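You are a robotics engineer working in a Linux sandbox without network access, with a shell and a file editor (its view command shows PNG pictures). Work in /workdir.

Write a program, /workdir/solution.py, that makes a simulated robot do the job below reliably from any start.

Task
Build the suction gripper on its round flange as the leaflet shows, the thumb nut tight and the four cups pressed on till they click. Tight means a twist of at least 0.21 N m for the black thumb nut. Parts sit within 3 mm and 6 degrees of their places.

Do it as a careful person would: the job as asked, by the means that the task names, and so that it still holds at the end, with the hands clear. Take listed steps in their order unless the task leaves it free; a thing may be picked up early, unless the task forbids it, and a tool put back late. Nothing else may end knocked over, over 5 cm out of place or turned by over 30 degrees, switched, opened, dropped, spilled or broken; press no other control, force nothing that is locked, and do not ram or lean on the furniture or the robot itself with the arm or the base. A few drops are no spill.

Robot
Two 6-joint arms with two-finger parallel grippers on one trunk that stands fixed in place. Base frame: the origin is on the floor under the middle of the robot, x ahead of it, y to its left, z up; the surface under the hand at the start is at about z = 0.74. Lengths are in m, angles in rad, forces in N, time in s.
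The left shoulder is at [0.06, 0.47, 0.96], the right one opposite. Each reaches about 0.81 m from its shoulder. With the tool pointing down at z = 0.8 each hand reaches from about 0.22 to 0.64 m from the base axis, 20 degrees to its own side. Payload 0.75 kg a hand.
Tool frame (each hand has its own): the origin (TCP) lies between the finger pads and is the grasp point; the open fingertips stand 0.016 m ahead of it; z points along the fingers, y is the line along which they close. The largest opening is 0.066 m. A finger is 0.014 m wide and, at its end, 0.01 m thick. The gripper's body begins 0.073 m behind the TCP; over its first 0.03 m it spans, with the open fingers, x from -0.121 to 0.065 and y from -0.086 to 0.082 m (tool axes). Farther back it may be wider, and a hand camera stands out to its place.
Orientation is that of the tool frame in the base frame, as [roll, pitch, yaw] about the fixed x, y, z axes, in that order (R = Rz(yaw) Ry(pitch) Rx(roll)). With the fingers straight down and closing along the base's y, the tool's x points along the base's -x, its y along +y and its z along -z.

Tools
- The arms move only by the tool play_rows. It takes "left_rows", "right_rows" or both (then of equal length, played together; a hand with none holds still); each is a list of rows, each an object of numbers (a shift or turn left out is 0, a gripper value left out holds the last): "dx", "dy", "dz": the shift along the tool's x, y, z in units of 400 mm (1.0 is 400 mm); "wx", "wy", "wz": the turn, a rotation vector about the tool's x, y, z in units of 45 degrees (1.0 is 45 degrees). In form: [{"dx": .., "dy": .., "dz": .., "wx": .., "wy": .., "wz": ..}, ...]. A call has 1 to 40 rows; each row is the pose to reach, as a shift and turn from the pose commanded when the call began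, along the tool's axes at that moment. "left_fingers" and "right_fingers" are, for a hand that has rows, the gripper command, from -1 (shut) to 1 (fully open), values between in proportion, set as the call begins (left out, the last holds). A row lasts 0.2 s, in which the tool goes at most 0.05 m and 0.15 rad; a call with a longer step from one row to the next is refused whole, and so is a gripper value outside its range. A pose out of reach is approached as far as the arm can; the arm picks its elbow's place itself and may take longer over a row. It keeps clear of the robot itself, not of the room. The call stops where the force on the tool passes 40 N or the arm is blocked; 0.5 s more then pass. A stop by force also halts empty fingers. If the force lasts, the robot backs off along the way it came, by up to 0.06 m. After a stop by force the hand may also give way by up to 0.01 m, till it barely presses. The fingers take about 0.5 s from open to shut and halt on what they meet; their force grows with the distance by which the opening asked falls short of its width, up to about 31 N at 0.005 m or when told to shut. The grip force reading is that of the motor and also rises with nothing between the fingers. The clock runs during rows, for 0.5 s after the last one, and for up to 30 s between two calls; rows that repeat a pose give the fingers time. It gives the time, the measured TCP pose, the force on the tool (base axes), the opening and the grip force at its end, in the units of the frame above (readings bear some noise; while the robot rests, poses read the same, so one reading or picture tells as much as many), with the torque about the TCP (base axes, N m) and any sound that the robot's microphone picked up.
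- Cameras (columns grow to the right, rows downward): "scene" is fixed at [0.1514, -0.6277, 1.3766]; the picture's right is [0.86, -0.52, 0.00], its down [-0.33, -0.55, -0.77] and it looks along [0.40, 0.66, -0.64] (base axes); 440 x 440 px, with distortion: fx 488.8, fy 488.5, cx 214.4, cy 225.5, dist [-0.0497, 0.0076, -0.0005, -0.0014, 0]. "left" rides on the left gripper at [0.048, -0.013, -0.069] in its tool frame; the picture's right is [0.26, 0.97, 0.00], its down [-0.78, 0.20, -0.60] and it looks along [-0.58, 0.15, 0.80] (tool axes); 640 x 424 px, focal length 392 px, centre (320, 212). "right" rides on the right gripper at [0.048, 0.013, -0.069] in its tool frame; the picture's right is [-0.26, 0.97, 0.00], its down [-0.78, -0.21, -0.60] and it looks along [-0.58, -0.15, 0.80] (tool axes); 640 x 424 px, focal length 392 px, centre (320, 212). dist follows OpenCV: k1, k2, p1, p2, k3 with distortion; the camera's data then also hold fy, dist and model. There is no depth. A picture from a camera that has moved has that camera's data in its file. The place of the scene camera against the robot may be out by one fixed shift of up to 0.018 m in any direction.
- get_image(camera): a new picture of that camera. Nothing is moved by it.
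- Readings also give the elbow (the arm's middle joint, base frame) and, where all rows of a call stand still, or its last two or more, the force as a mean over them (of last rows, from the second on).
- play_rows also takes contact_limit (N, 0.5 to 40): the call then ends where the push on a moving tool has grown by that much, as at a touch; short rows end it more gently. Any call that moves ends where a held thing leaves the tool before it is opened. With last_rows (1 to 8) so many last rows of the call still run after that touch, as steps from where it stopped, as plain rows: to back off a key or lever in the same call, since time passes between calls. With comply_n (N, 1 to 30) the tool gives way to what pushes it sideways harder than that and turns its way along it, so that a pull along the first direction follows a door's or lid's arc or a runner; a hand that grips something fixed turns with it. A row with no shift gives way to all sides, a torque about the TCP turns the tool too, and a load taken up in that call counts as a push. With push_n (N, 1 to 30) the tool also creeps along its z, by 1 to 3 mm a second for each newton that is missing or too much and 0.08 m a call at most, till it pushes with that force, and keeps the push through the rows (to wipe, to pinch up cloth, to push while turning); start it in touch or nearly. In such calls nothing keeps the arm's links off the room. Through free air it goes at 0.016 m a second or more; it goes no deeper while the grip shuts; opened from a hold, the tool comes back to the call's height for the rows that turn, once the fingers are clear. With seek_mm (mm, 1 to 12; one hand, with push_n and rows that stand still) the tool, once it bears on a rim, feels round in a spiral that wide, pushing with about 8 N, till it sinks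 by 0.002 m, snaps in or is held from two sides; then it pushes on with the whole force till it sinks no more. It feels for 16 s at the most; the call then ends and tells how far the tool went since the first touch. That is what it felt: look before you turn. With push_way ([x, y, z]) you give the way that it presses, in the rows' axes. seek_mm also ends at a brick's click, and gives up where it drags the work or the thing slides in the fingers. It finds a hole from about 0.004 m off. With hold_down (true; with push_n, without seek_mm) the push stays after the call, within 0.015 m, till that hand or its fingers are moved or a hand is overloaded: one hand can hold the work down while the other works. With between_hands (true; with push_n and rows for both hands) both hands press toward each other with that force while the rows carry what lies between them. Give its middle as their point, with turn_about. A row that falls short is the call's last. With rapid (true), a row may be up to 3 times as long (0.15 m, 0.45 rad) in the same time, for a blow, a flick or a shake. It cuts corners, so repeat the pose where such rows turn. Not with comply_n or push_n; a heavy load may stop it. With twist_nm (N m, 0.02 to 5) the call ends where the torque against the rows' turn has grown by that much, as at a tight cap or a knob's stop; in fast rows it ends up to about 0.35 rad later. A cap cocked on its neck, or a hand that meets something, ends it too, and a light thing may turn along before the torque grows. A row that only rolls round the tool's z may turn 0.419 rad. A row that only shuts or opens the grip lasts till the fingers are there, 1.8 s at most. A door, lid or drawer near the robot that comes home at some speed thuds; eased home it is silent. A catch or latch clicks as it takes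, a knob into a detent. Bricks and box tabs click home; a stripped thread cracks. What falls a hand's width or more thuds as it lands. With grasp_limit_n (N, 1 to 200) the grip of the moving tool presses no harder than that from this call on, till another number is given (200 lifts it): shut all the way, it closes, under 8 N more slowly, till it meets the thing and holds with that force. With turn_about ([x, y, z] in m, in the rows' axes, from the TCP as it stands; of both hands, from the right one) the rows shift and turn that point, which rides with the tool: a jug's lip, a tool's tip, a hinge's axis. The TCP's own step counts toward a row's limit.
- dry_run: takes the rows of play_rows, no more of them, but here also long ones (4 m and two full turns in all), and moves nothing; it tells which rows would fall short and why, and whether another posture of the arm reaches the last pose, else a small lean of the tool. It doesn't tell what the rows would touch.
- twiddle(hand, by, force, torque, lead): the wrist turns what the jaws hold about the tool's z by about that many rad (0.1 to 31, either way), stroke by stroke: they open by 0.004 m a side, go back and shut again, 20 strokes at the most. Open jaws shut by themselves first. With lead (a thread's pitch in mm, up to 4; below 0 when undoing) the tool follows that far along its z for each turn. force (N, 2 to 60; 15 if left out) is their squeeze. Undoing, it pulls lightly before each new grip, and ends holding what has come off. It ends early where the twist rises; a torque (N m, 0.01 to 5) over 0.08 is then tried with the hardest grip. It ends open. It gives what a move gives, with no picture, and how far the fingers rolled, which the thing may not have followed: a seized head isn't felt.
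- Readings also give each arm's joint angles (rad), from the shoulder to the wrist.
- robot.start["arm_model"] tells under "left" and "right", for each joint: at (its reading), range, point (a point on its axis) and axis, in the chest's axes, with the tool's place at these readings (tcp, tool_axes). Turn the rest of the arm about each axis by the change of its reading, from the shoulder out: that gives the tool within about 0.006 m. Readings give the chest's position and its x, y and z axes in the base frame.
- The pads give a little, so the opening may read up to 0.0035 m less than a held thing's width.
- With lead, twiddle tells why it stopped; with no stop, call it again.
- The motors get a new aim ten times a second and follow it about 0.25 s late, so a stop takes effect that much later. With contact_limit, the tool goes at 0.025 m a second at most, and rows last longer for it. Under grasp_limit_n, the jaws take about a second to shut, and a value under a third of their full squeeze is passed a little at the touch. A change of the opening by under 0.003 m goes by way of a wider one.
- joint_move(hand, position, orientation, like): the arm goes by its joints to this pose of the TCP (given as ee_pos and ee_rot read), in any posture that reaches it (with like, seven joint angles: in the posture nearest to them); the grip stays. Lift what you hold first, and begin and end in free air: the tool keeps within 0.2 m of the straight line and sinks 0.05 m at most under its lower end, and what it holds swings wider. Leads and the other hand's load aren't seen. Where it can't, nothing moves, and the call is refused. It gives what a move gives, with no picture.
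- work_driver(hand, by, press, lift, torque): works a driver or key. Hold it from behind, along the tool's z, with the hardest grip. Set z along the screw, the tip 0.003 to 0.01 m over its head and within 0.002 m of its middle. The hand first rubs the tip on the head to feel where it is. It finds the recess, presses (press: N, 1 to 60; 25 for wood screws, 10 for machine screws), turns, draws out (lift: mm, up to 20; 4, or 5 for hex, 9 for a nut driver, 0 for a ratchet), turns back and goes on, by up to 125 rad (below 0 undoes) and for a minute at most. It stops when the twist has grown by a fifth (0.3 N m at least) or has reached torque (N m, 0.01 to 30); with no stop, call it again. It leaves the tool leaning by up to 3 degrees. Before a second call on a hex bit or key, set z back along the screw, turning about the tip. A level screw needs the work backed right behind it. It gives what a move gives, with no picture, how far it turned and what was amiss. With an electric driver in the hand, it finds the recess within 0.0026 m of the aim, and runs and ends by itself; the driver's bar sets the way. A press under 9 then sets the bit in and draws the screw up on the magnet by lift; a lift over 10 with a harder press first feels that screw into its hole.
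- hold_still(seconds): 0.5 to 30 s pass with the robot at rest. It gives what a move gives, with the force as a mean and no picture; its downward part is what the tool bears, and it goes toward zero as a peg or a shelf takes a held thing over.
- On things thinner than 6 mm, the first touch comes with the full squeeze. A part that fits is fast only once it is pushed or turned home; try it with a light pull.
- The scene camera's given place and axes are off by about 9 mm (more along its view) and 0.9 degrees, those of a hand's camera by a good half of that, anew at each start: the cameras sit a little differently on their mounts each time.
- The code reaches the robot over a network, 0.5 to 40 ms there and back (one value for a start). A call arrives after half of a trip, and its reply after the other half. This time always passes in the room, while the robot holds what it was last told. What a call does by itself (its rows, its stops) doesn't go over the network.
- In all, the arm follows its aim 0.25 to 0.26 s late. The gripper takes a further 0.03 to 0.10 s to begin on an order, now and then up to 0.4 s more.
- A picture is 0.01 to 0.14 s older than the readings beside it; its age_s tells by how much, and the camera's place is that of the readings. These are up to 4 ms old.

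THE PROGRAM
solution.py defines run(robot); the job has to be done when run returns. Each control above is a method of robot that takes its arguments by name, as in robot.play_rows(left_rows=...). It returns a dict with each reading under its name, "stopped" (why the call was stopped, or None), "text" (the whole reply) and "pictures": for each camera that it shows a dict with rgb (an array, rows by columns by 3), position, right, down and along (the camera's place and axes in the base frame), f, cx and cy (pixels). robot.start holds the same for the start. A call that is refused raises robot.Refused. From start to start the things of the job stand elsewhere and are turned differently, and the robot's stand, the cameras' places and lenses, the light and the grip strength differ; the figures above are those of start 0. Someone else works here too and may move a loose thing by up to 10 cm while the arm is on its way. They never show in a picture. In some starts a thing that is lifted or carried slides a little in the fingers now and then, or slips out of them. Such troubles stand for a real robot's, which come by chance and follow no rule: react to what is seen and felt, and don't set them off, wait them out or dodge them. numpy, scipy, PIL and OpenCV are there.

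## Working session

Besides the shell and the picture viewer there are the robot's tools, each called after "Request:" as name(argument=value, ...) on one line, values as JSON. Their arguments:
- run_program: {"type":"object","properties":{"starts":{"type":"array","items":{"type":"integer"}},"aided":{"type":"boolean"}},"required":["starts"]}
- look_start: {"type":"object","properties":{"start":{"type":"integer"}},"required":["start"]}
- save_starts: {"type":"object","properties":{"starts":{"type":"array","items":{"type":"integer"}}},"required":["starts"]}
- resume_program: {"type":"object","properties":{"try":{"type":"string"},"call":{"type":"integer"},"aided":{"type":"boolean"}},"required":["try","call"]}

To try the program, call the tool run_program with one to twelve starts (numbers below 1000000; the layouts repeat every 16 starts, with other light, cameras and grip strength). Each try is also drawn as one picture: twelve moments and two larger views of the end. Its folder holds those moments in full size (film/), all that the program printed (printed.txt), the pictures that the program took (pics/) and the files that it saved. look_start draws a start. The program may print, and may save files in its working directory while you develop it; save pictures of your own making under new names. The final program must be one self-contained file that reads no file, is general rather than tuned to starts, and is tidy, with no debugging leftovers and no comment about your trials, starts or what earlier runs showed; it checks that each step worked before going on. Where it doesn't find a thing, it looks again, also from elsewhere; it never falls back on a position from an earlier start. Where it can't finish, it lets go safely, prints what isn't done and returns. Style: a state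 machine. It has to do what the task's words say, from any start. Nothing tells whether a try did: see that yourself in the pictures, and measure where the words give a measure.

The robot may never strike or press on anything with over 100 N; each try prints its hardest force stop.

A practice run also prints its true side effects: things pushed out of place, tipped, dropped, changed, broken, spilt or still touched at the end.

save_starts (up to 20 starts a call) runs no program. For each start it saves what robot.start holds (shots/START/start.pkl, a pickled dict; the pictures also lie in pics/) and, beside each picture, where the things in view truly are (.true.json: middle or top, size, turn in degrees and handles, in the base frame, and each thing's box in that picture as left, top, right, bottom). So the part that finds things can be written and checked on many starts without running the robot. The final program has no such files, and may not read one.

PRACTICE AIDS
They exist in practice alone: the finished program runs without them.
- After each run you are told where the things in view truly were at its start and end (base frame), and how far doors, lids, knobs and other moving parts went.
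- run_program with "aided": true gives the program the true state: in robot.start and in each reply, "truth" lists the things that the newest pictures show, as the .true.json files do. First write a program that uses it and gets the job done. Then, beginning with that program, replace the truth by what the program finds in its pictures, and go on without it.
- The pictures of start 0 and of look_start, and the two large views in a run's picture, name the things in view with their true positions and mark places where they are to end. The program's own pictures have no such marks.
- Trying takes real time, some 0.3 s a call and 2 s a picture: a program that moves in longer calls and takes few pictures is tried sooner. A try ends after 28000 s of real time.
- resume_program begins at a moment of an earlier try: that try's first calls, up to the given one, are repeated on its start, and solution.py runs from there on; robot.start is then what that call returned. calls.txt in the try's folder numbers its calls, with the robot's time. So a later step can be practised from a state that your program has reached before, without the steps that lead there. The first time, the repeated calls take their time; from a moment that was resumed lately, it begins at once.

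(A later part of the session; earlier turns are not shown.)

```bash
cd /workdir && cat src/k_job.py | head -330
```

```text
# ---------------------------------------------------------------- the job

# Where the left hand looks from (x, y, z, lean and roll in degrees); the right one mirrors it.
ROUNDS = [[(270, 320, 940, -15, 30), (280, 360, 920, -20, -45), (380, 230, 960, 5, -95), (470, 310, 900, -20, 30),
           (420, 120, 920, -20, 30), (500, 40, 930, 25, 105), (270, 30, 930, -15, -15)],
          [(300, 380, 960, -10, 100), (330, 300, 950, -5, -150), (450, 330, 930, -10, -30), (520, 220, 920, 0, 0),
           (400, 160, 950, 0, 150), (440, 50, 920, 5, -40), (320, 80, 940, 0, -120)]]
PARK = (300, 400, 1000, 0, 0)
SLIDES = np.array([(x, 0, z) for x in np.arange(-4.0, 5) for z in np.arange(-8.0, 11)])    # of a thing in the fingers
ROCKS = np.array([(x, y, 0) for x in np.linspace(-0.16, 0.16, 5) for y in np.linspace(-0.16, 0.16, 5)])     # of a cup
SPARE_ERRANDS = 10      # for the parts of one kind, beyond the three that each may need
MOST_STEPS = 1500
STEP = 2.5          # by which a part is lowered into its seat
STROKE = 5.4        # how far the hand rolls with the nut in one grip
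SNUG, TIGHT = 0.13, 0.3     # twists in N m as they are read, which is some 0.04 more than reaches the nut


class Job:
    """The state machine. Each state is a method that does one step, checks it and returns the next state."""

    def __init__(self, robot):
        self.robot = robot
        self.arms = {side: Arm(robot, side) for side in SHOULDER}
        self.scene = Scene(self.arms)
        self.planner = Planner(self.scene)
        self.seats = leaflet()
        self.errand = Errand()
        self.goal = Stance()        # where the held thing is to go
        self.hold = None            # its pose in the tool frame, as last measured
        self.gripped = None         # and as the fingers shut on it
        self.width = 0.0
        self.tries = 0              # to put it in its seat
        self.errands = Counter()    # how many were begun for each kind of part
        self.moves = Counter()      # how often each thing was put elsewhere on the table
        self.twists = []            # that the nut was given once it was down
        self.last_seen = None       # where a missing thing was
        self.searches = 0
        self.trouble = None

    def run(self):
        state = self.survey
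        for _ in range(MOST_STEPS):
            log("==", state.__name__, self.robot.n, 't %.0f' % self.robot.t)  # dev
            try:
                state = state()
            except (self.robot.Refused, np.linalg.LinAlgError) as error:
                import traceback; log(traceback.format_exc())  # dev
                self.trouble = str(error)
                state = self.choose if self.hold is None else self.put_back
            if state is None:
                break
        undone = ", ".join(seat.kind for seat in self.seats if not seat.fast)
        print(f"Not done: {undone} ({self.trouble})." if undone else "The suction gripper is built.")
        if self.twists and max(self.twists) < TIGHT:
            print(f"The thumb nut may not be tight: the twist read only {max(self.twists):.2f} N m.")

    @property
    def arm(self):
        return self.errand.arm

    @property
    def thing(self):
        return self.errand.thing

    @property
    def flange(self):
        return self.scene.all("flange")[0]

    def loose(self, kind):
        return [thing for thing in self.scene.all(kind) if thing not in self.flange.group]

    def nearest_arm(self, point):
        return min(self.arms.values(), key=lambda arm: reach_of(arm, point[:2]))

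    # moving and looking

    def station(self, arm, x, y, z, lean, roll):
        side = 1 if arm.side == "left" else -1
        return arm.facing((x, side * y, z), deg(lean), deg(side * roll))

    def fly(self, arm, T, opening=None):
        """Takes the hand to T over the things. Returns whether it got there, and with what it held."""
        for clearance in (70, 100, 130):
            arrived = arm.move(*self.planner.way(arm, T, clearance + (25 if arm.load else 0)), opening=opening)
            if not arrived: log('  flight stopped', arm.reply['stopped'], state(arm))  # dev
            if arrived or self.slipped():
                return arrived and not self.slipped()
        return False

    def park(self, arm):
        T = self.station(arm, *PARK)
        if norm(gap(arm.tool, T)[:3]) > 40:
            self.fly(arm, T)

    def travel(self, arm, T, opening=None):
        for other in self.arms.values():
            if other is not arm:
                self.park(other)
        return self.fly(arm, T, opening)

    def slipped(self):
        return self.hold is not None and abs(self.arm.opening - self.width) > 2.5

    def look(self, arm):
        """A picture. If that hand holds a thing, it is measured in the fingers and then blanked out."""
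        view = arm.look()
        if self.hold is not None and arm is self.arm:
            thing = self.thing
            thing.put(view.tool @ self.gripped)
            spread, margin, tilts = (ROCKING, 0.05, ROCKS) if thing.kind == "cup" else (IN_HAND, 0.15, np.zeros((1, 3)))
            self.gripped = inv(view.tool) @ refit(thing, [view], thing.group, SLIDES, spread, margin,
                                                  view.tool[:3, :3], self.errand.grasp.spot, tilts)
            log('  in hand', gap(self.errand.grasp.hold @ pose(None, self.errand.grasp.spot), inv(view.tool) @ thing.pose @ pose(None, self.errand.grasp.spot)), 'w %.1f' % arm.opening)  # dev
            self.hold = inv(view.tool) @ thing.pose
            keep(view, self.scene.things + thing.group)  # dev
            view.cover(thing.group)
        return view

    def look_round(self, stations):
        views = []
        for arm in self.arms.values():
            for station in stations:
                self.travel(arm, self.station(arm, *station), None if self.hold is not None else WIDEST)
                views.append(self.look(arm))
        return views

    def look_at(self, target, distance=270.0, arm=None):
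        """Views of a place from three sides."""
        arm = arm or self.nearest_arm(target)
        views = []
        for roll in (-70, 0, 70):
            self.travel(arm, self.planner.viewpoint(arm, target, deg(roll), distance),
                        None if self.hold is not None else WIDEST)
            views.append(self.look(arm))
        return views

    def view_work(self, arm=None):
        """Finds the flange again, with all that is on it. Returns close views of it, or none if it isn't found."""
        for _ in range(2):
            views = self.look_at(self.flange.middle, 200.0, arm)
            before = self.flange.pose  # dev
            if self.scene.regain(self.flange, views):
                self.scene.fit_frame(views)
                log('  work', gap(before, self.flange.pose)[[0, 1, 2, 5]], 'sup %.2f' % support(self.flange, views, self.scene.things)[0])  # dev
                for v in views: keep(v, self.scene.things)  # dev
                return views
            for v in views: keep(v, self.scene.things)  # dev
            log('  work not found')  # dev
            if not any(self.scene.regain(self.flange, self.look_round(stations)) for stations in ROUNDS):
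                break
        return []

    def sight_base(self, view):
        """Corrects the flange's pose by the view. Returns False if that shows it to be gone."""
        before = self.flange.pose  # dev
        there = self.scene.follow_up(self.flange, [view])
        log('  flange', there, gap(before, self.flange.pose)[[0, 1, 2, 5]], 'sup %.2f' % support(self.flange, [view], self.scene.things)[0])  # dev
        if there:
            self.scene.fit_frame([view])
        return there or shown(self.flange, view, self.scene.things)[0] < FEW

    def look_past(self):
        """A picture of the flange, with the held part moved aside for it if that is in the way."""
        arm, start, view = self.arm, self.arm.tool, self.look(self.arm)
        if shown(self.flange, view, self.scene.things)[0] < FEW:
            sides = grid(60, 20)
            sides = sides[sides[:, 0] <= 20]
            aside = sides[shown(self.flange, view, self.scene.things, -sides).argmax()] + 10 * UP
            log('  aside', aside)  # dev
            arm.move(drawn_in(arm, shifted(start, aside), FARTHEST_WRIST))
            view = self.look(arm)
            arm.move(start)
        return view

    def lose(self, thing):
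        """The state that looks for a thing which isn't where it was."""
        if thing.kind == "flange":
            return self.find_base
        if thing in self.scene.things:
            self.scene.things.remove(thing)
        self.last_seen, self.searches = thing.middle, 0
        return self.find

    def let_go(self, opening):
        """Opens the fingers and draws them back."""
        self.hold, self.arm.load = None, 0.0
        self.arm.grip(opening)
        for distance in (15, 45):
            self.arm.move(backed(self.arm.tool, distance), pace=15)

    # states: finding things and planning

    def survey(self):
        """Looks round the table, a second time from other sides if a thing is missing."""
        views = [arm.view(self.robot.start["pictures"][side]) for side, arm in self.arms.items()]
        for arm in self.arms.values():
            arm.jump(self.station(arm, *PARK))
        for stations in ROUNDS:
            views += self.look_round(stations)
            self.scene.study(views)
            for t in self.scene.things: log('  ', t.kind, t.middle.round(1), 'lean %.0f' % math.degrees(lean_of(t.pose)))  # dev
            if not self.scene.missing():
                break
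        return self.choose

    def find(self):
        """Looks for what is missing: near where it was, then all over the table, then from other sides."""
        if self.searches:
            views = self.look_round(ROUNDS[(self.searches - 1) % 2])
        else:
            views = self.look_at(np.r_[self.last_seen[:2], TABLE])
        self.scene.review(views)
        known = list(self.scene.things)  # dev
        for kind in self.scene.missing():
            self.scene.search(kind, views)
        for kind in self.scene.missing():
            if kind in GRASPS and self.scene.all("flange"):
                self.scene.search_flange(kind, views)
        for thing in self.scene.things[len(known):]:  # dev
            log('   found', thing.kind, thing.middle.round(1), 'lean %.0f' % math.degrees(lean_of(thing.pose)))  # dev
        for v in views: keep(v, self.scene.things)  # dev
        self.searches += 1
        return self.find if self.scene.missing() and self.searches < 3 else self.choose

    def find_base(self):
        return self.choose if self.view_work() else self.give_up("the flange is not seen standing anywhere")

    def choose(self):
        """Picks the next step of the leaflet and an errand that serves it."""
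        seat = next((seat for seat in self.seats if not seat.fast), None)
        if seat is None:
            return self.inspect
        self.errands[seat.kind] += 1
        if not self.scene.all("flange") or not (seat.part or self.loose(seat.kind)):
            return self.give_up("a part is nowhere to be seen")
        if self.errands[seat.kind] > 3 * KINDS[seat.kind].count + SPARE_ERRANDS:
            return self.give_up(f"the {seat.kind} would not go on")
        dump(self)  # dev
        if seat.part and seat.kind == "cup":
            self.errand = replace(self.planner.pressing(seat.part), seat=seat)
            return self.press
        self.errand = self.plan(seat)
        log('  errand', desc(self.errand))  # dev
        if self.errand.cost < math.inf:
            return self.approach
        if seat.part:
            self.errand, self.tries = Errand(arm=self.nearest_arm(seat.part.middle), thing=seat.part, seat=seat), 0
            return self.screw
        return self.give_up(f"no hand can take the {seat.kind} to its place")

    def plan(self, seat):
        planner, flange, errand = self.planner, self.flange, Errand()
        far = reach_of(self.nearest_arm(flange.middle), flange.middle[:2]) > 560
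        if self.moves[flange] < (3 if far else 0 if flange.riders else 1):
            errand = planner.move_flange([part for kind in GRASPS for part in self.loose(kind)])
        if errand.cost < math.inf or seat.part:
            return errand
        things = self.loose(seat.kind)
        seats = [other for other in self.seats if other.kind == seat.kind and not other.part]
        errand = planner.direct(things, seats)
        for worth_it, extra, helps in ((EASY, 1, [lambda thing: planner.bring(thing, seats)]),
                                       (HARD, EASY, [planner.make_room, planner.shove,
                                                     lambda thing: planner.move_flange([thing], HARD),
                                                     lambda thing: planner.drag_flange(thing, seats)])):
            for find_help, thing in product(helps if errand.cost > worth_it else (), things):
                other = find_help(thing)
                log('    so far', desc(errand), '| other', desc(other))  # dev
                errand = cheapest([errand, replace(other, cost=other.cost + extra + 6 * self.moves[other.thing])])
        return errand

    # states: taking a thing

    def approach(self):
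        """Brings the hand over the thing and looks till that is seen to lie still."""
        arm, thing, take = self.arm, self.thing, self.errand.take
        if take.thing is not None and not thing.riders:
            thing.pose = take.thing
        planned, offset = thing.middle, inv(thing.pose) @ take.tool
        standoff, opening = (0, take.opening) if self.errand.grasp else (STANDOFF, WIDEST)
        for distance in (60, 30, 28, 26):
            if not self.travel(arm, backed(take.tool, distance + standoff), opening):
                self.planner.tried.append(take.tool)
                return self.lose(thing)
            before = thing.middle
            view = self.look(arm)
            there = self.scene.track(thing, [view])
            log('  seen', there, (thing.middle - before).round(1), 'sup %.2f' % support(thing, [view], self.scene.things)[0]); keep(view, self.scene.things)  # dev
            if not there:
                self.scene.glaring.append(thing.middle)
                return self.lose(thing)
            if norm(thing.middle - planned) > 5:
                break
            take.tool, take.thing = self.planner.over_floor(thing.pose @ offset, take.opening)[0], thing.pose
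            if distance < 60 and norm(thing.middle - before) < 1.5:
                return self.grasp if self.errand.grasp else self.shove
        return self.choose

    def lower(self, T, steps, way):
        """Brings the hand down to T along that way, in steps that take up its errors, or till it meets something.

        Returns how far it is short.
        """
        arm = self.arm
        for distance in steps + (0, 0, 0):
            if not arm.move(shifted(T, -distance * way), pace=8):
                return math.inf
            log('    down', distance, err(arm, shifted(T, -distance * way)), 'fz %.1f' % arm.force[2])  # dev
            short = gap(arm.tool, T)[:3] @ way
            if short < 1 or short > distance + 1 and arm.force[2] + arm.load > PRESSING:
                break
        return short

    def grasp(self):
        arm, thing, take, grasp = self.arm, self.thing, self.errand.take, self.errand.grasp
        if self.lower(take.tool, (10, 3), take.tool[:3, 2]) < grasp.give:
            arm.grip(0)
            log('  shut', err(arm, take.tool), state(arm))  # dev
            if grasp.fits(arm.opening):
                planned, found = inv(take.tool) @ thing.pose, inv(arm.tool) @ thing.pose
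                self.hold = self.gripped = shifted(planned, (found - planned)[:3, 3] * (1, 0, 1))
                self.width, self.tries, arm.clicked = arm.opening, 0, False
                self.scene.things = [other for other in self.scene.things if other not in thing.group]
                return self.drag if thing.kind == "flange" else self.lift
        self.planner.tried.append(take.tool)
        self.let_go(take.opening)
        return self.lose(thing)

    def drag(self):
```

```bash
cd /workdir && cat src/k_job.py | tail -n +331
```

```text
        """Slides the flange over the mat: out of the way, or nearer if it is too far out for the arm to lift."""
        arm, errand = self.arm, self.errand
        shift = self.planner.drag_in(arm, self.thing, arm.tool) if errand.shift is None else errand.shift
        log('  drag', shift, leverage(arm, arm.tool))  # dev
        arm.load, errand.take.thing = FLANGE_WEIGHT, shifted(errand.take.thing, shift)
        if shift.any():
            arm.move(shifted(arm.tool, shift), pace=8)
        self.goal = errand.take
        return self.lift if errand.shift is None else self.leave

    def lift(self):
        arm = self.arm
        for height in (20, 40):
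            if not self.slipped():
                arm.move(drawn_in(arm, shifted(arm.tool, UP * height), FARTHEST_WRIST), pace=height / 2)
        if self.slipped():
            return self.recover
        self.look(arm)
        return self.aim

    def aim(self):
        """Works out how the hand is to bring the thing where it goes, as it now holds it."""
        arm, errand = self.arm, self.errand
        grasp = replace(errand.grasp, hold=self.hold)
        if errand.seat:
            self.goal = self.planner.mounting(arm, self.thing, grasp, errand.seat)
        else:
            self.goal = self.planner.leaving(arm, self.thing, grasp, errand.spot, errand.attitudes)
        if self.goal.tool is None:
            return self.put_back
        return self.align if errand.seat else self.set_down

    def shove(self):
        arm, start = self.arm, self.errand.take.tool
        self.planner.tried.append(start)
        arm.grip(0)
        if self.lower(start, (30, 10, 3), start[:3, 2]) < 3:
            for share in (0.25, 0.5, 0.75, 1):
                if not arm.move(shifted(start, share * self.errand.shift), pace=5, contact_limit=15):
                    break
                log('    shove', err(arm, shifted(start, share * self.errand.shift)), state(arm))  # dev
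        arm.move(backed(arm.tool, 60), pace=15)
        return self.lose(self.thing)

    def recover(self):
        """The thing has left the fingers, or has turned in them."""
        arm, thing = self.arm, self.thing
        log('  slipped', state(arm))  # dev
        if arm.opening > 2:
            self.width = arm.opening
            return self.put_back
        if self.errand.seat and norm(self.off_seat()[:2]) < 12:
            self.goal.opening = WIDEST
            return self.release
        T = arm.tool @ self.hold
        thing.put(pose(rot_z(heading(T[:3, 0])), np.r_[T[:2, 3], TABLE]))
        self.scene.things += thing.group
        self.let_go(WIDEST)
        return self.lose(thing)

    # states: putting it down

    def put_back(self):
        self.goal = self.errand.take
        self.planner.tried.append(self.goal.tool)
        return self.set_down

    def set_down(self):
        arm, goal = self.arm, self.goal
        if not self.travel(arm, shifted(goal.thing @ inv(self.hold), UP * 40)):
            if self.slipped():
                return self.recover
            if goal is not self.errand.take:
                return self.put_back
        self.look(arm)
        self.lower(self.planner.over_floor(goal.thing @ inv(self.hold), self.width)[0], (30, 21, 13, 7, 3), -UP)
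        return self.leave

    def leave(self):
        """Lets the thing go on the table and looks whether it stands there."""
        arm, thing, goal = self.arm, self.thing, self.goal
        self.moves[thing] += 1
        thing.put(pose(goal.thing[:3, :3], np.r_[(arm.tool @ self.hold)[:2, 3], goal.thing[2, 3]]))
        thing.tipped = lean_of(thing.pose) > 0.05
        self.scene.things += thing.group
        self.let_go(goal.opening)
        view = self.look(arm)
        before = thing.middle  # dev
        there = self.scene.track(thing, [view])
        log('  set down', there, (thing.middle - before).round(1), 'sup %.2f' % support(thing, [view], self.scene.things)[0]); keep(view, self.scene.things)  # dev
        return self.choose if there and abs(thing.pose[2, 2]) > 0.99 else self.lose(thing)

    # states: mounting it

    def over_seat(self, height):
        """The pose of the hand that has the held part this high above its seat."""
        seat = self.planner.seat_pose(self.errand.seat)
        turn = heading(self.goal.thing[:3, 0]) - heading(seat[:3, 0])
        turn -= wrap(turn, math.pi) if self.thing.shape.period else 0
        return shifted(seat, UP * height) @ pose(rot_z(turn)) @ inv(self.hold)

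    def off_seat(self):
        """How the held part is shifted from its seat."""
        return (self.arm.tool @ self.hold - self.planner.seat_pose(self.errand.seat))[:3, 3]

    def align(self):
        """Brings the part over its seat, measuring both in the same pictures."""
        arm, seat = self.arm, self.errand.seat
        self.tries += 1
        if self.tries > 4:
            return self.put_back
        for height in (35, 14):
            if not self.travel(arm, self.over_seat(seat.entry + height)):
                return self.recover if self.slipped() else self.align
            if not self.sight_base(self.look_past() if height == 35 else self.look(arm)):
                found = self.view_work(arm)
                return self.recover if self.slipped() else self.aim if found else self.put_back
        return self.hover

    def hover(self):
        """Lowers the part till it is just over the rim."""
        arm, entry = self.arm, self.errand.seat.entry
        arm.move(self.over_seat(entry + 9), pace=8)
        for height in (6, 4, 2.5, 2, 2, 2):
            arm.steer(self.over_seat(entry + height), self.hold[:3, 3])
            log('    down', height, err(arm, self.over_seat(entry + height), self.hold[:3, 3]), 'fz %.1f' % arm.force[2])  # dev
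            if self.off_seat()[2] < entry + 3.5 and norm(self.off_seat()[:2]) < 0.5:
                break
        return self.insert

    def wiggle(self, stalls, inside):
        """Swings for a part that has got stuck so many times: ever wider rings over a rim, small ones once it is in."""
        turns = np.arange(12) * 2 * math.pi / 10 + stalls
        radius = (1.0 if inside else 0.5 + 0.7 * stalls) * np.minimum(np.arange(12)[::-1], 1)
        yaw = 0.02 * stalls * np.sin(1.5 * turns) * np.sign(radius) * bool(self.thing.shape.period)
        return np.c_[radius * np.cos(turns), radius * np.sin(turns), np.zeros((12, 3)), yaw]

    def insert(self):
        """Lowers the part step by step under a light push, and wiggles it wherever it gets stuck."""
        arm, seat = self.arm, self.errand.seat
        arm.clicked, stalls, inside = False, 0, False
        for _ in range(40):
            height = self.off_seat()[2]
            if not inside and height < seat.entry - 3.5:
                inside = True
                self.flange.put(shifted(self.flange.pose, self.off_seat() * (1, 1, 0)))
            push = 4.0 * stalls if inside and seat.kind == "cup" else 0.0
            swings = self.wiggle(stalls, inside) if stalls else np.zeros((1, 6))
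            arm.steer(self.over_seat(height - STEP), self.hold[:3, 3], push, swings)
            log('  step', stalls, err(arm, self.over_seat(0), self.hold[:3, 3]), state(arm), tail(arm))  # dev
            height, sunk = self.off_seat()[2], height - self.off_seat()[2]
            stalls = stalls + 1 if sunk < 0.4 * STEP and arm.force[2] > TOUCHING else 0
            if self.slipped():
                return self.recover
            if seat.kind == "cup" and (arm.clicked or stalls > 2 and height < seat.enough):
                return self.release
            if FORCE.get('loose') and seat.kind == 'cup' and height < 4: FORCE['loose'] -= 1; return self.release  # dev
            if stalls > 4 or height < (-5 if seat.kind == "cup" else seat.enough if stalls else 2):
                break
        return self.draw_out if seat.kind == "cup" else self.judge

    def judge(self):
        """Looks whether the part has gone far enough into its seat to be let go."""
        seat = self.errand.seat
        seen = self.sight_base(self.look(self.arm))
        off = self.off_seat()
        log('  off', off.round(1))  # dev
        if off[2] > seat.enough or norm(off[:2]) > 3.5 or not seen and self.tries < 3:
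            return self.draw_out
        if seat.kind == "nut" and off[2] < 3:
            return self.turn_over
        return self.release

    def draw_out(self):
        arm = self.arm
        for height in (0.5, 1):
            arm.move(shifted(arm.tool, UP * height * max(self.errand.seat.entry + 12 - self.off_seat()[2], 0)), pace=6)
        return self.align

    def turn_over(self):
        """A nut that slides down the stud without catching is upside down; it goes back to the table to be righted."""
        self.draw_out()
        take, flip = self.errand.take, flipped(self.thing.kind)
        self.hold, self.gripped, take.thing = self.hold @ flip, self.gripped @ flip, take.thing @ flip
        return self.put_back

    def release(self):
        """Lets the part go and checks that it is in its seat."""
        arm, thing, seat = self.arm, self.thing, self.errand.seat
        self.let_go(self.goal.opening)
        thing.pose, thing.tipped = self.planner.seat_pose(seat), False
        self.scene.things.append(thing)
        self.flange.riders.append(thing)
        seat.part, seat.fast = thing, arm.clicked if seat.kind == "cup" else seat.kind != "nut"
        return self.check([seat], arm) or self.choose

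    def check(self, seats, arm=None):
        """Looks at the parts in these seats, twice if need be. Returns the state that deals with one that is amiss."""
        for _ in range(2):
            views = self.view_work(arm)
            heights = {seat: self.height_of(seat, views) for seat in seats}
            log('  CHECK', [(seat.kind, round(h, 1)) for seat, h in heights.items()])  # dev
            seats = [seat for seat in seats if heights[seat] > seat.rests]
            if not seats:
                return None
        part = self.vacate(seats[0])
        return self.choose if heights[seats[0]] < math.inf else self.lose(part)

    def vacate(self, seat):
        """Counts the part in that seat as loose again, and returns it."""
        part, seat.part, seat.fast = seat.part, None, False
        self.flange.riders.remove(part)
        return part

    def height_of(self, seat, views):
        """How far above its seat the views show the part; infinite if they don't show it there."""
        seat.part.pose = self.planner.seat_pose(seat)
        return self.scene.height_over(seat.part, views, seat.entry + 4)

    def press(self):
        """Presses with the shut fingers on a cup that sits loose on its barb, till it clicks."""
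        arm, cup, seat = self.arm, self.thing, self.errand.seat
        offset, arm.clicked, push = inv(cup.pose) @ self.errand.take.tool, False, 0
        if self.travel(arm, backed(cup.pose @ offset, 30), WIDEST) and self.sight_base(self.look(arm)):
            arm.grip(0)
            T = cup.pose @ offset
            self.lower(T, (10, 3), -UP)
            while not arm.clicked and push <= 12 and arm.tool[2, 3] > T[2, 3] - 16:
                height = arm.tool[2, 3]
                arm.steer(shifted(T, UP * (height - STEP - T[2, 3])), TIP, push)
                log('  press', push, err(arm, T), state(arm), tail(arm))  # dev
                push += 3 * (arm.tool[2, 3] > height - 0.4 * STEP)
            arm.move(shifted(arm.tool, UP * 40), pace=10)
        seat.fast = arm.clicked
        return self.choose if seat.fast else self.lose(self.vacate(seat))

    # states: the nut

    def around_nut(self):
        """The pose for a stroke, with the hand rolled back as far as it goes."""
        q = self.arm.joints_for(pose(None, self.planner.seat_pose(self.errand.seat)[:3, 3]) @ inv(SCREWING.hold))
        return self.arm.tool_at(np.r_[q[:5], -STROKE / 2])

    def grip_nut(self):
        """Looks at the nut and shuts the fingers on it. Returns whether they hold it."""
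        arm = self.arm
        self.tries += 1
        if not self.travel(arm, backed(self.around_nut(), 30), SCREWING.width + 16):
            return False
        if not self.sight_base(self.look(arm)):
            self.view_work(arm)
            return False
        if self.lower(self.around_nut(), (10, 3), -UP) < 3:
            arm.grip(0)
            log('  shut', err(arm, self.around_nut()), state(arm))  # dev
            if SCREWING.fits(arm.opening):
                return True
        self.leave_nut()
        return False

    def leave_nut(self):
        self.arm.grip(SCREWING.width + 16)
        self.arm.move(backed(self.arm.tool, 30), pace=15)

    def screw(self):
        """Turns the nut down by one stroke, or till the twist rises while the wrist has room to tighten it."""
        if self.tries > 16:
            return self.check([self.errand.seat], self.arm) or self.choose
        if self.grip_nut():
            for quarters_left in (3, 2, 1, 0):
                if self.arm.roll(STROKE / 4, 0.14, 4) > SNUG and quarters_left:
                    return self.tighten
            self.leave_nut()
        return self.screw

    def tighten(self):
        """Twists the nut tight, pressing the flange ever harder onto the mat so that it doesn't turn along."""
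        arm, seat = self.arm, self.errand.seat
        for push in (8, 13, 17):
            twist = arm.roll(0.4, 0.05, push)
            if not SNUG < twist < TIGHT:
                break
        self.leave_nut()
        if twist < SNUG:
            return self.screw
        height = self.height_of(seat, self.view_work(arm))
        log('  TIGHT', twist, height)  # dev
        if height < 2.5:
            self.twists.append(twist)
            seat.fast = twist >= TIGHT or len(self.twists) > 2
        return self.choose

    # states: the end

    def inspect(self):
        return self.check([seat for seat in self.seats if seat.kind in ("frame", "nut", "cup")]) or self.finish

    def give_up(self, why):
        self.trouble = why
        return self.finish

    def finish(self):
        for arm in self.arms.values():
            self.park(arm)


def run(robot):
    Job(robot).run()
```

```bash
cd /workdir && cat src/g_scene.py
```

```text
# ---------------------------------------------------------------- the things on the table

STANDING = np.array([20, 20, 0.3, 0.004, 0.004, 0.5])     # how far a fit may move a thing that stands on its level
LYING = np.array([20, 20, 1, 0.06, 0.06, 0.5])
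ANY_WAY = np.array([20, 20, 10, 0.4, 0.4, 0.5])
SEATED = np.array([0.4, 0.4, 1.5, 0.01, 0.01, 0.01])
IN_HAND = np.array([0.7, 0.3, 1.2, 0.01, 0.08, 0.01])     # in the tool's axes
ROCKING = np.array([0.7, 0.3, 1.2, 0.05, 0.08, 0.01])     # for a cup, which the fingers hold by its thin lip
VIEW_SPREAD = np.r_[0.3, 0.3, 0.3, np.full(3, deg(0.06))]
SHAPE_SPREAD = np.r_[0.15, 0.15, 0.15, 0.006, 0.006, 0.003]
SURE = 0.42     # the support that a thing needs to count as found
STILL_THERE = 0.3       # and to count as seen again where it was
FEW = 90        # edge points, too few to tell by
PERCHES = (0.0, 9.6, 44.0, 57.5)    # the heights at which a thing can lie by the flange or on it
SLAB_EDGE, SLAB_HEIGHT = 196.0, 96.0    # of the robot's stand


def grid(reach, step):
    steps = np.arange(-(reach // step), reach // step + 1) * step
    return np.array([(x, y, 0.0) for x in steps for y in steps if math.hypot(x, y) <= reach * 1.1])


def softened(H, b, spread):
    """Normal equations, weakened by an error of that spread which all their data share."""
    K = np.linalg.inv(np.eye(len(b)) + H * spread ** 2)
    return K @ H, K @ b


def support(thing, views, others, offsets=np.zeros((1, 3)), blur=0.7):
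    """For each offset of the thing, how well the views bear it out; 1 at the most."""
    total = np.zeros((2, len(offsets)))
    for view in views:
        for member in thing.group:
            total += view.support(member, others, offsets, blur)
    return total[0] / (total[1] + 12)


def shown(thing, view, others, offsets=np.zeros((1, 3))):
    """For each offset of the thing, how many of its edge points the view has in sight."""
    return sum(view.support(member, others, offsets, 0.7)[1] for member in thing.group)


def fit(thing, views, others, spread, reaches=(7, 5, 3, 2, 2), axes=np.eye(3), pivot=(0, 0, 0)):
    """Moves the thing till its edges lie on those of the pictures.

    The spread tells how far it may shift along those axes and turn about that point of it.
    """
    at, axes = pose(None, pivot), np.kron(np.eye(2), axes)
    start = thing.pose @ at
    for reach in reaches:
        here = thing.pose @ at
        H = axes @ np.diag(spread ** -2.0) @ axes.T
        b = H @ gap(start, here)
        for view in views:
            for member in thing.group:
                match = view.match(view.facing(member, others), member.pose, reach)
                dH, db = softened(*view.equations(match, member.pose, reach / 4), SHAPE_SPREAD * 2)
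                A = carry(here[:3, 3], member.pose[:3, 3])
                H, b = H + A.T @ dH @ A, b + A.T @ db
        thing.put(nudged(here, -np.linalg.solve(H, b)) @ inv(at))


def snap_to(thing, views, others, offsets, turns):
    """Puts the thing at the best of these offsets and turns; the smaller ones win a near tie."""
    start, best = thing.pose, (-1.0, thing.pose)
    for turn in turns:
        thing.put(nudged(start, np.r_[0, 0, 0, turn]))
        scores = support(thing, views, others, offsets, 2.0) * (1 - 0.3 * min(norm(turn), 0.2))
        scores *= 1 - 0.15 * np.minimum(norm(offsets, axis=1) / 12, 1)
        best = max(best, (scores.max(), shifted(thing.pose, offsets[scores.argmax()])), key=lambda pair: pair[0])
    thing.put(best[1])


def refit(thing, views, others, slides, spread, margin, axes=np.eye(3), pivot=(0, 0, 0), tilts=np.zeros((1, 3))):
    """Fits the thing from where it is and from the likeliest slides and tilts, which have to do better by the margin.

    Returns the pose that the best fit began from.
    """
    start, at, guesses, fits = thing.pose, pose(None, pivot), [], []
    for tilt in tilts:
        thing.put(nudged(start @ at, np.r_[0, 0, 0, axes @ tilt]) @ inv(at))
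        scores = support(thing, views, others, slides @ axes.T, 2.0) / (1 + slides[:, 0] ** 2 / 30)
        guesses.append((scores.max(), shifted(thing.pose, axes @ slides[scores.argmax()])))
    for guess in [start] + [T for _, T in sorted(guesses, key=lambda pair: -pair[0])[:5]]:
        thing.put(guess)
        fit(thing, views, others, spread, axes=axes, pivot=pivot)
        fits.append((support(thing, views, others)[0] - margin * (guess is not start), thing.pose, guess))
    log('    refit', ' '.join('%.2f' % f[0] for f in fits))  # dev
    _, best, guess = max(fits, key=lambda entry: entry[0])
    thing.put(best)
    return guess


def attitudes(kind, tips):
    """The rotations worth trying for a thing that is tipped by one of these angles."""
    shape = SHAPES[kind]
    for tip in tips:
        if shape.period:
            step = 7.0 / shape.radius if tip == 0 else deg(15)
            leans = [np.eye(3)] if tip == 0 else [rot_x(deg(tip)), rot_y(deg(tip))]
            turns = np.arange(0, shape.period if tip in (0, 180) else 2 * math.pi, step)
        else:
            leans = [rot_x(deg(tip))]
            turns = [0.0] if tip in (0, 180) else np.arange(0, 2 * math.pi, deg(20))
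        yield from (rot_z(turn) @ lean for turn in turns for lean in leans)


def resting(kind, R, xy, level):
    """The pose with this rotation whose middle is over xy and whose lowest point is on the level."""
    shape = SHAPES[kind]
    return pose(R, np.r_[xy - (R @ shape.middle)[:2], level - (shape.skin @ R[2]).min()])


class Scene:
    """What is known of the table: the things on it, where it is free, and the arms' errors."""

    def __init__(self, arms):
        self.arms = arms
        self.things = []
        self.open = np.ones(CHART_SIZE[::-1], bool)     # the cells of the chart where parts can be
        self.heights = np.zeros(CHART_SIZE[::-1])       # of what stands around the work place
        self.glaring = []       # spots where a thing didn't show from close by

    def all(self, kind):
        return [thing for thing in self.things if thing.kind == kind]

    def missing(self):
        return [kind for kind, looks in KINDS.items() if len(self.all(kind)) < looks.count]

    def floor(self, points, margin=2.5):
        """The height of the table under the points, or of the board where that lies within the margin."""
        levels = np.full(len(points), TABLE)
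        for board in self.all("board"):
            x, y = np.abs(apply(inv(board.pose), points)[:, :2].T)
            levels += 8 * ((x < 100 + margin) & (y < 60 + margin))
        return levels

    def level(self, xy):
        return self.floor(np.r_[xy, 0][None], 0.5)[0]

    def room(self, points, ignored=()):
        """How far the points keep from the things and from what stands around; the floor doesn't count."""
        cells = np.clip(np.rint((points[:, :2] - CHART_FROM) / CELL), 0, np.array(CHART_SIZE) - 1).astype(int)
        heights = self.heights[cells[:, 1], cells[:, 0]]
        best = np.min((points[:, 2] - TABLE - heights)[heights > 0] / 2, initial=20.0)
        things = [thing for thing in self.things if thing not in ignored]
        middles = np.array([thing.middle for thing in things]).reshape(-1, 3)
        apart = (points ** 2).sum(1) - 2 * middles @ points.T + (middles ** 2).sum(1)[:, None]
        for thing, middle, squares in zip(things, middles, apart):
            near = squares < (thing.shape.size + best) ** 2
            if not thing.tipped:
                near &= points[:, 2] < middle[2] + thing.shape.height / 2 + best
            if best > 0 and near.any():
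                best = min(best, thing.distance(points[near], thing.kind == "board").min())
        return best

    def study(self, views):
        """Calibrates the arms and finds the things, from the views of a first look round."""
        self.things, self.heights = [], np.zeros_like(self.heights)
        for view in views:
            view.slip = np.zeros(6)
        for arm in self.arms.values():
            own = [view for view in views if view.side == arm.side]
            arm.find_white(own)
            arm.find_mount(own)
        self.align_roughly(views)
        self.map_table(views)
        for kind in ("board", "flange", "frame", "gasket", "cup"):
            self.search(kind, views, rough=True)
        self.calibrate(views)
        self.things = []
        self.map_table(views)
        for kind in KINDS:
            self.search(kind, views)
        self.calibrate(views, (3, 2, 2))
        self.map_heights(views)

    # calibration

    def adjust(self, H, b):
        """Adds what is known of the arms beforehand to the normal equations, solves them and corrects the arms."""
        spans = {side: slice(17 * k, 17 * k + 17) for k, side in enumerate(self.arms)}
        for side, arm in self.arms.items():
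            H[spans[side], spans[side]] += arm.certainty
            b[spans[side]] += arm.certainty @ (arm.errors - arm.expected)
        step = -np.linalg.solve(H, b)
        for side, arm in self.arms.items():
            arm.errors = arm.errors + step[spans[side]]
        return step[34:]

    def camera_slopes(self, view, size):
        J, first = np.zeros((6, size)), 17 * list(self.arms).index(view.side)
        J[:, first:first + 17] = self.arms[view.side].sensitivity(view.joints)
        return J

    def place(self, views):
        for view in views:
            self.arms[view.side].place(view)

    def align_roughly(self, views):
        """Corrects the arms till like patches of colour in different views fall on the same spots."""
        self.place(views)
        blobs = [(view, kind, uv) for view in views for kind in KINDS if kind != "board" for uv in view.blobs(kind)]
        pairs = [(i, j) for i, a in enumerate(blobs) for j, b in enumerate(blobs[:i])
                 if a[1] == b[1] and a[0] is not b[0]]
        for scale in (40, 30, 20, 14, 10, 7, 5, 4):
            slopes = {view: self.camera_slopes(view, 34) for view in views}
            spots, Js = [], []
            for view, kind, uv in blobs:
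                spots.append(view.on_level(uv, TABLE + KINDS[kind].level))
                ray = spots[-1] - view.eye
                Js.append(np.c_[np.eye(2), -ray[:2] / ray[2]] @ carry(view.eye, spots[-1])[:3] @ slopes[view])
            H, b = np.zeros((34, 34)), np.zeros(34)
            for i, j in pairs:
                error, J = (spots[i] - spots[j])[:2], Js[i] - Js[j]
                weight = 1 / (1 + error @ error / scale ** 2) ** 2 / (scale * 2 * KINDS[blobs[i][1]].count)
                H, b = H + weight * J.T @ J, b + weight * J.T @ error
            self.adjust(H, b)
            self.place(views)

    def calibrate(self, views, reaches=(8, 6, 4, 3, 2)):
        """Fits the arms' errors, the things and the views together to the edges."""
        size = 34 + 6 * (len(self.things) + len(views))
        for reach in reaches:
            H, b = np.zeros((size, size)), np.zeros(size)
            spans = {item: slice(34 + 6 * k, 40 + 6 * k) for k, item in enumerate(self.things + views)}
            for thing in self.things:
                H[spans[thing], spans[thing]] += np.diag((ANY_WAY if thing.tipped else STANDING) ** -2.0)
                if not thing.tipped:
                    error = np.r_[0, 0, thing.pose[2, 3] - self.level_of(thing), np.cross(UP, thing.pose[:3, 2])]
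                    b[spans[thing]] += error / STANDING ** 2
            for view in views:
                H[spans[view], spans[view]] += np.diag(VIEW_SPREAD ** -2)
                b[spans[view]] += view.slip / VIEW_SPREAD ** 2
                camera = self.camera_slopes(view, size)
                camera[:, spans[view]] = np.eye(6)
                for thing in filter(view.sees, self.things):
                    match = view.match(view.facing(thing, self.things), thing.pose, reach)
                    dH, db = softened(*view.equations(match, thing.pose, reach / 4), SHAPE_SPREAD)
                    J = -carry(view.eye, thing.pose[:3, 3]) @ camera
                    J[:, spans[thing]] = np.eye(6)
                    H, b = H + J.T @ dH @ J, b + J.T @ db
            steps = self.adjust(H, b).reshape(-1, 6)
            for thing, step in zip(self.things, steps):
                thing.pose = nudged(thing.pose, step)
            for view, step in zip(views, steps[len(self.things):]):
                view.slip = view.slip + step
            self.place(views)

    def level_of(self, thing):
        return TABLE if thing.kind == "board" else self.level(thing.pose[:2, 3])

    # finding

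    def chart(self, views, colour, z, known=(), unseen=0.0):
        """For each cell, the share of the views that show the colour there, leaving out known things."""
        total = np.zeros(CHART_SIZE[::-1] + (2,), np.float32)
        for view in views:
            clear = ~view.blind & ~view.silhouettes(known, 3)
            total += view.from_above(np.dstack([clear & view.coloured(colour), clear]), z)
        return (total[..., 0] + 0.1 * unseen) / (total[..., 1] + 0.1)

    def map_table(self, views):
        """Wide stretches without any mat are the leaflet, the floor or someone else's place."""
        other = (self.chart(views, "mat", TABLE) < 0.25).astype(np.uint8)
        wide = cv2.morphologyEx(other, cv2.MORPH_OPEN, np.ones((71, 71), np.uint8))
        for _ in range(6):
            wide = cv2.dilate(wide, np.ones((5, 5), np.uint8)) & other
        self.open = cv2.dilate(wide, np.ones((5, 5), np.uint8)) == 0

    def map_heights(self, views):
        """The leaflet rises from its front edge, and what isn't mat to the far sides is someone else's."""
        behind = np.maximum.accumulate(~self.open & (CHART_X > 540), axis=1)
        heights = np.minimum(np.cumsum(behind, axis=1) * CELL * math.tan(deg(60)), 280)
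        strange = (self.chart(views, "mat", TABLE, self.things, 1.0) < 0.25) & (np.abs(CHART_Y) > 450)[:, None]
        heights = np.maximum(heights, 70 * cv2.morphologyEx(strange.astype(np.uint8), cv2.MORPH_OPEN, np.ones((5, 5))))
        self.heights = cv2.dilate(heights, np.ones((5, 5)))
        self.heights[:, CHART_X < SLAB_EDGE] = SLAB_HEIGHT

    def track(self, thing, views, reach=12.0, turn=0.15):
        """Finds a thing again near where it was. Returns whether it is there."""
        start = thing.pose
        step = 5 / thing.shape.radius if thing.shape.period or thing.tipped else 1.0
        turns = UP * np.arange(-(turn // step), turn // step + 1)[:, None] * step
        snap_to(thing, views, self.things, grid(reach, 1.5 + reach / 50), turns)
        fit(thing, views, self.things, LYING if thing.tipped else STANDING)
        faint = any(norm(thing.middle - spot) < 3 for spot in self.glaring)
        if support(thing, views, self.things)[0] < STILL_THERE / (2 if faint else 1):
            thing.put(start)
            return False
        return True

    def follow_up(self, thing, views, reach=12.0, turn=0.15):
        """Like track, for a thing that has to show clearly."""
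        start = thing.pose
        if self.track(thing, views, reach, turn) and support(thing, views, self.things)[0] > SURE:
            return True
        thing.put(start)
        return False

    def regain(self, thing, views):
        """Finds a thing again with all that is on it, even if it has slid or turned far. Returns whether it did."""
        start, top = thing.pose, max(thing.group, key=lambda member: member.shape.radius)
        if self.follow_up(thing, views) and support(thing, views, self.things)[0] > 0.6:
            return True
        thing.put(start)
        middle = top.middle[:2]
        for xy in [middle] + self.spots(top.kind, views, 3, top.pose[2, 3] - TABLE, thing.group):
            thing.put(shifted(start, np.r_[xy - middle, 0]))
            if self.follow_up(thing, views, 16, math.pi):
                return True
        thing.put(start)
        return False

    def review(self, views):
        """Follows up the things that the views show to have moved, and forgets those that are gone."""
        riders = [rider for thing in self.things for rider in thing.riders]
        for thing in [thing for thing in self.things if thing not in riders]:
            if sum(shown(thing, view, self.things)[0] for view in views) < FEW:
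                continue
            if thing.kind == "flange":
                self.regain(thing, views)
            elif support(thing, views, self.things)[0] < STILL_THERE and not self.track(thing, views):
                log('   gone', thing.kind)  # dev
                self.things.remove(thing)

    def fit_frame(self, views):
        """The mounted frame has some play on the pins."""
        for frame in self.all("flange")[0].riders:
            if frame.kind == "frame":
                fit(frame, views, self.things, STANDING, (3, 2, 2))

    def height_over(self, thing, views, most):
        """How far the thing is above where it is thought to be; infinite if it isn't seen there at all."""
        start = thing.pose
        refit(thing, views, self.things, UP * np.arange(2.0, most)[:, None], SEATED, 0.05)
        height, seen = thing.pose[2, 3] - start[2, 3], support(thing, views, self.things)[0] > STILL_THERE
        log('    height', gap(start, thing.pose), 'sup %.2f' % support(thing, views, self.things)[0])  # dev
        return height if seen else math.inf

    def spots(self, kind, views, most, height=0.0, ignored=()):
        """The likeliest places for a thing of that kind at that height, by its colour."""
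        looks = KINDS[kind]
        known = [thing for thing in self.things if (thing.kind != "board" or kind == "rest") and thing not in ignored]
        radius = math.sqrt(looks.area / math.pi) / CELL
        likely = np.zeros(CHART_SIZE[::-1], np.float32)
        for level in (looks.level, looks.level + 8, 7) if kind == "pin" else (looks.level,):
            chart = self.chart(views, looks.colour, TABLE + height + level, known)
            patch = cv2.GaussianBlur(chart * self.open, (0, 0), 0.7 * radius)
            likely = np.maximum(likely, patch - cv2.GaussianBlur(chart, (0, 0), 1.6 * radius + 2))
        aside = np.maximum(np.abs(CHART_Y)[:, None] - 430, CHART_X - 630)
        likely *= (self.open & (self.heights < 15)) * np.interp(aside, (0, 20, 80, 90), (1, 0.5, 0.5, 0))
        found = []
        while len(found) < most and likely.max() > 0.04:
            found.append(cv2.minMaxLoc(likely)[3])
            cv2.circle(likely, found[-1], int(1.5 * radius + 2), 0, -1)
        return [CHART_FROM + CELL * np.array(cell) for cell in found]

    def try_at(self, kind, xy, views, tips, blur=0.7, perch=0.0):
        """The thing of that kind near xy that the views bear out best, and its support."""
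        shape, level = SHAPES[kind], perch + (TABLE if kind == "board" or perch else self.level(xy))
        offsets = grid(5 + shape.radius / 4, 1.5 + shape.radius / 40)
        guesses = [Thing(kind, resting(kind, R, xy, level), R[2, 2] < 1 or perch > 0) for R in attitudes(kind, tips)]
        views = sorted((v for v in views if v.sees(guesses[0])), key=lambda v: norm(v.eye - guesses[0].middle))[:6]
        scores = [support(guess, views[:4], self.things, offsets, 2.0) for guess in guesses]
        best = (None, -1.0)
        for k in np.argsort([-score.max() for score in scores])[:2 if tips == (0,) else 5]:
            guess = guesses[k]
            guess.pose = shifted(guess.pose, offsets[scores[k].argmax()])
            fit(guess, views, self.things, ANY_WAY if guess.tipped else STANDING)
            best = max(best, (guess, support(guess, views, self.things, blur=blur)[0]), key=lambda pair: pair[1])
        return best

    def search(self, kind, views, rough=False):
        """Looks for the missing things of that kind, upright ones first, and adds those that it finds."""
        looks = KINDS[kind]
        while len(self.all(kind)) < looks.count:
            before = len(self.things)
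            spots = self.spots(kind, views, looks.count - len(self.all(kind)) + (0 if rough else 5))
            found = []
            for xy in spots:
                found.append(self.try_at(kind, xy, views, (0,), 2.0 if rough else 0.7))
                self.admit(*found[-1], 0.2 if rough else looks.clear)
                if len(self.all(kind)) == looks.count:
                    return
            if len(self.things) > before:
                continue
            for xy in spots[:3] if looks.tips and not rough else ():
                thing, score = self.try_at(kind, xy, views, looks.tips)
                found.append((thing, score - 0.12))
                if score > looks.clear + 0.12:
                    break
            if not found or not self.admit(*max(found, key=lambda pair: pair[1]), SURE):
                return

    def search_flange(self, kind, views):
        """Looks for a missing part by the flange and on it, where it is half hidden or off the table."""
        flange, looks, found = self.all("flange")[0], KINDS[kind], []
        unlike = [member for member in flange.group if KINDS[member.kind].colour != looks.colour]
        for perch in PERCHES:
            spots = self.spots(kind, views, 3, perch, unlike)
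            trials = [(xy, (0, 90) + looks.tips) for xy in spots if norm(xy - flange.middle[:2]) < 110]
            if looks.colour == "metal" and perch:
                spots = flange.middle + grid(48, 12) + UP * (TABLE + perch - flange.middle[2])
                borne = np.min([member.distance(spots) for member in flange.group], 0) < 3
                trials += [(xy, (90,) if kind == "pin" else (0,)) for xy in spots[borne, :2]]
            found += [self.try_at(kind, xy, views, tips, perch=perch) for xy, tips in trials]
        for thing, score in sorted(found, key=lambda pair: -pair[1]):
            log('    on flange', kind, thing.middle.round(), '%.2f' % score) if score > SURE else 0  # dev
            if self.admit(thing, score, SURE + 0.1):
                break

    def admit(self, thing, score, needed):
        """Adds the thing if it is borne out well enough and lies neither in another nor in the table."""
        core = apply(thing.pose, 0.6 * thing.shape.skin[::3] + 0.4 * thing.shape.middle)
        crowds = any((other.distance(core) <= 0).mean() > 0.2 for other in self.things if other.kind != "board")
        if score < needed or crowds or thing.skin[:, 2].min() < TABLE - 3:
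            return False
        self.things.append(thing)
        return True
```

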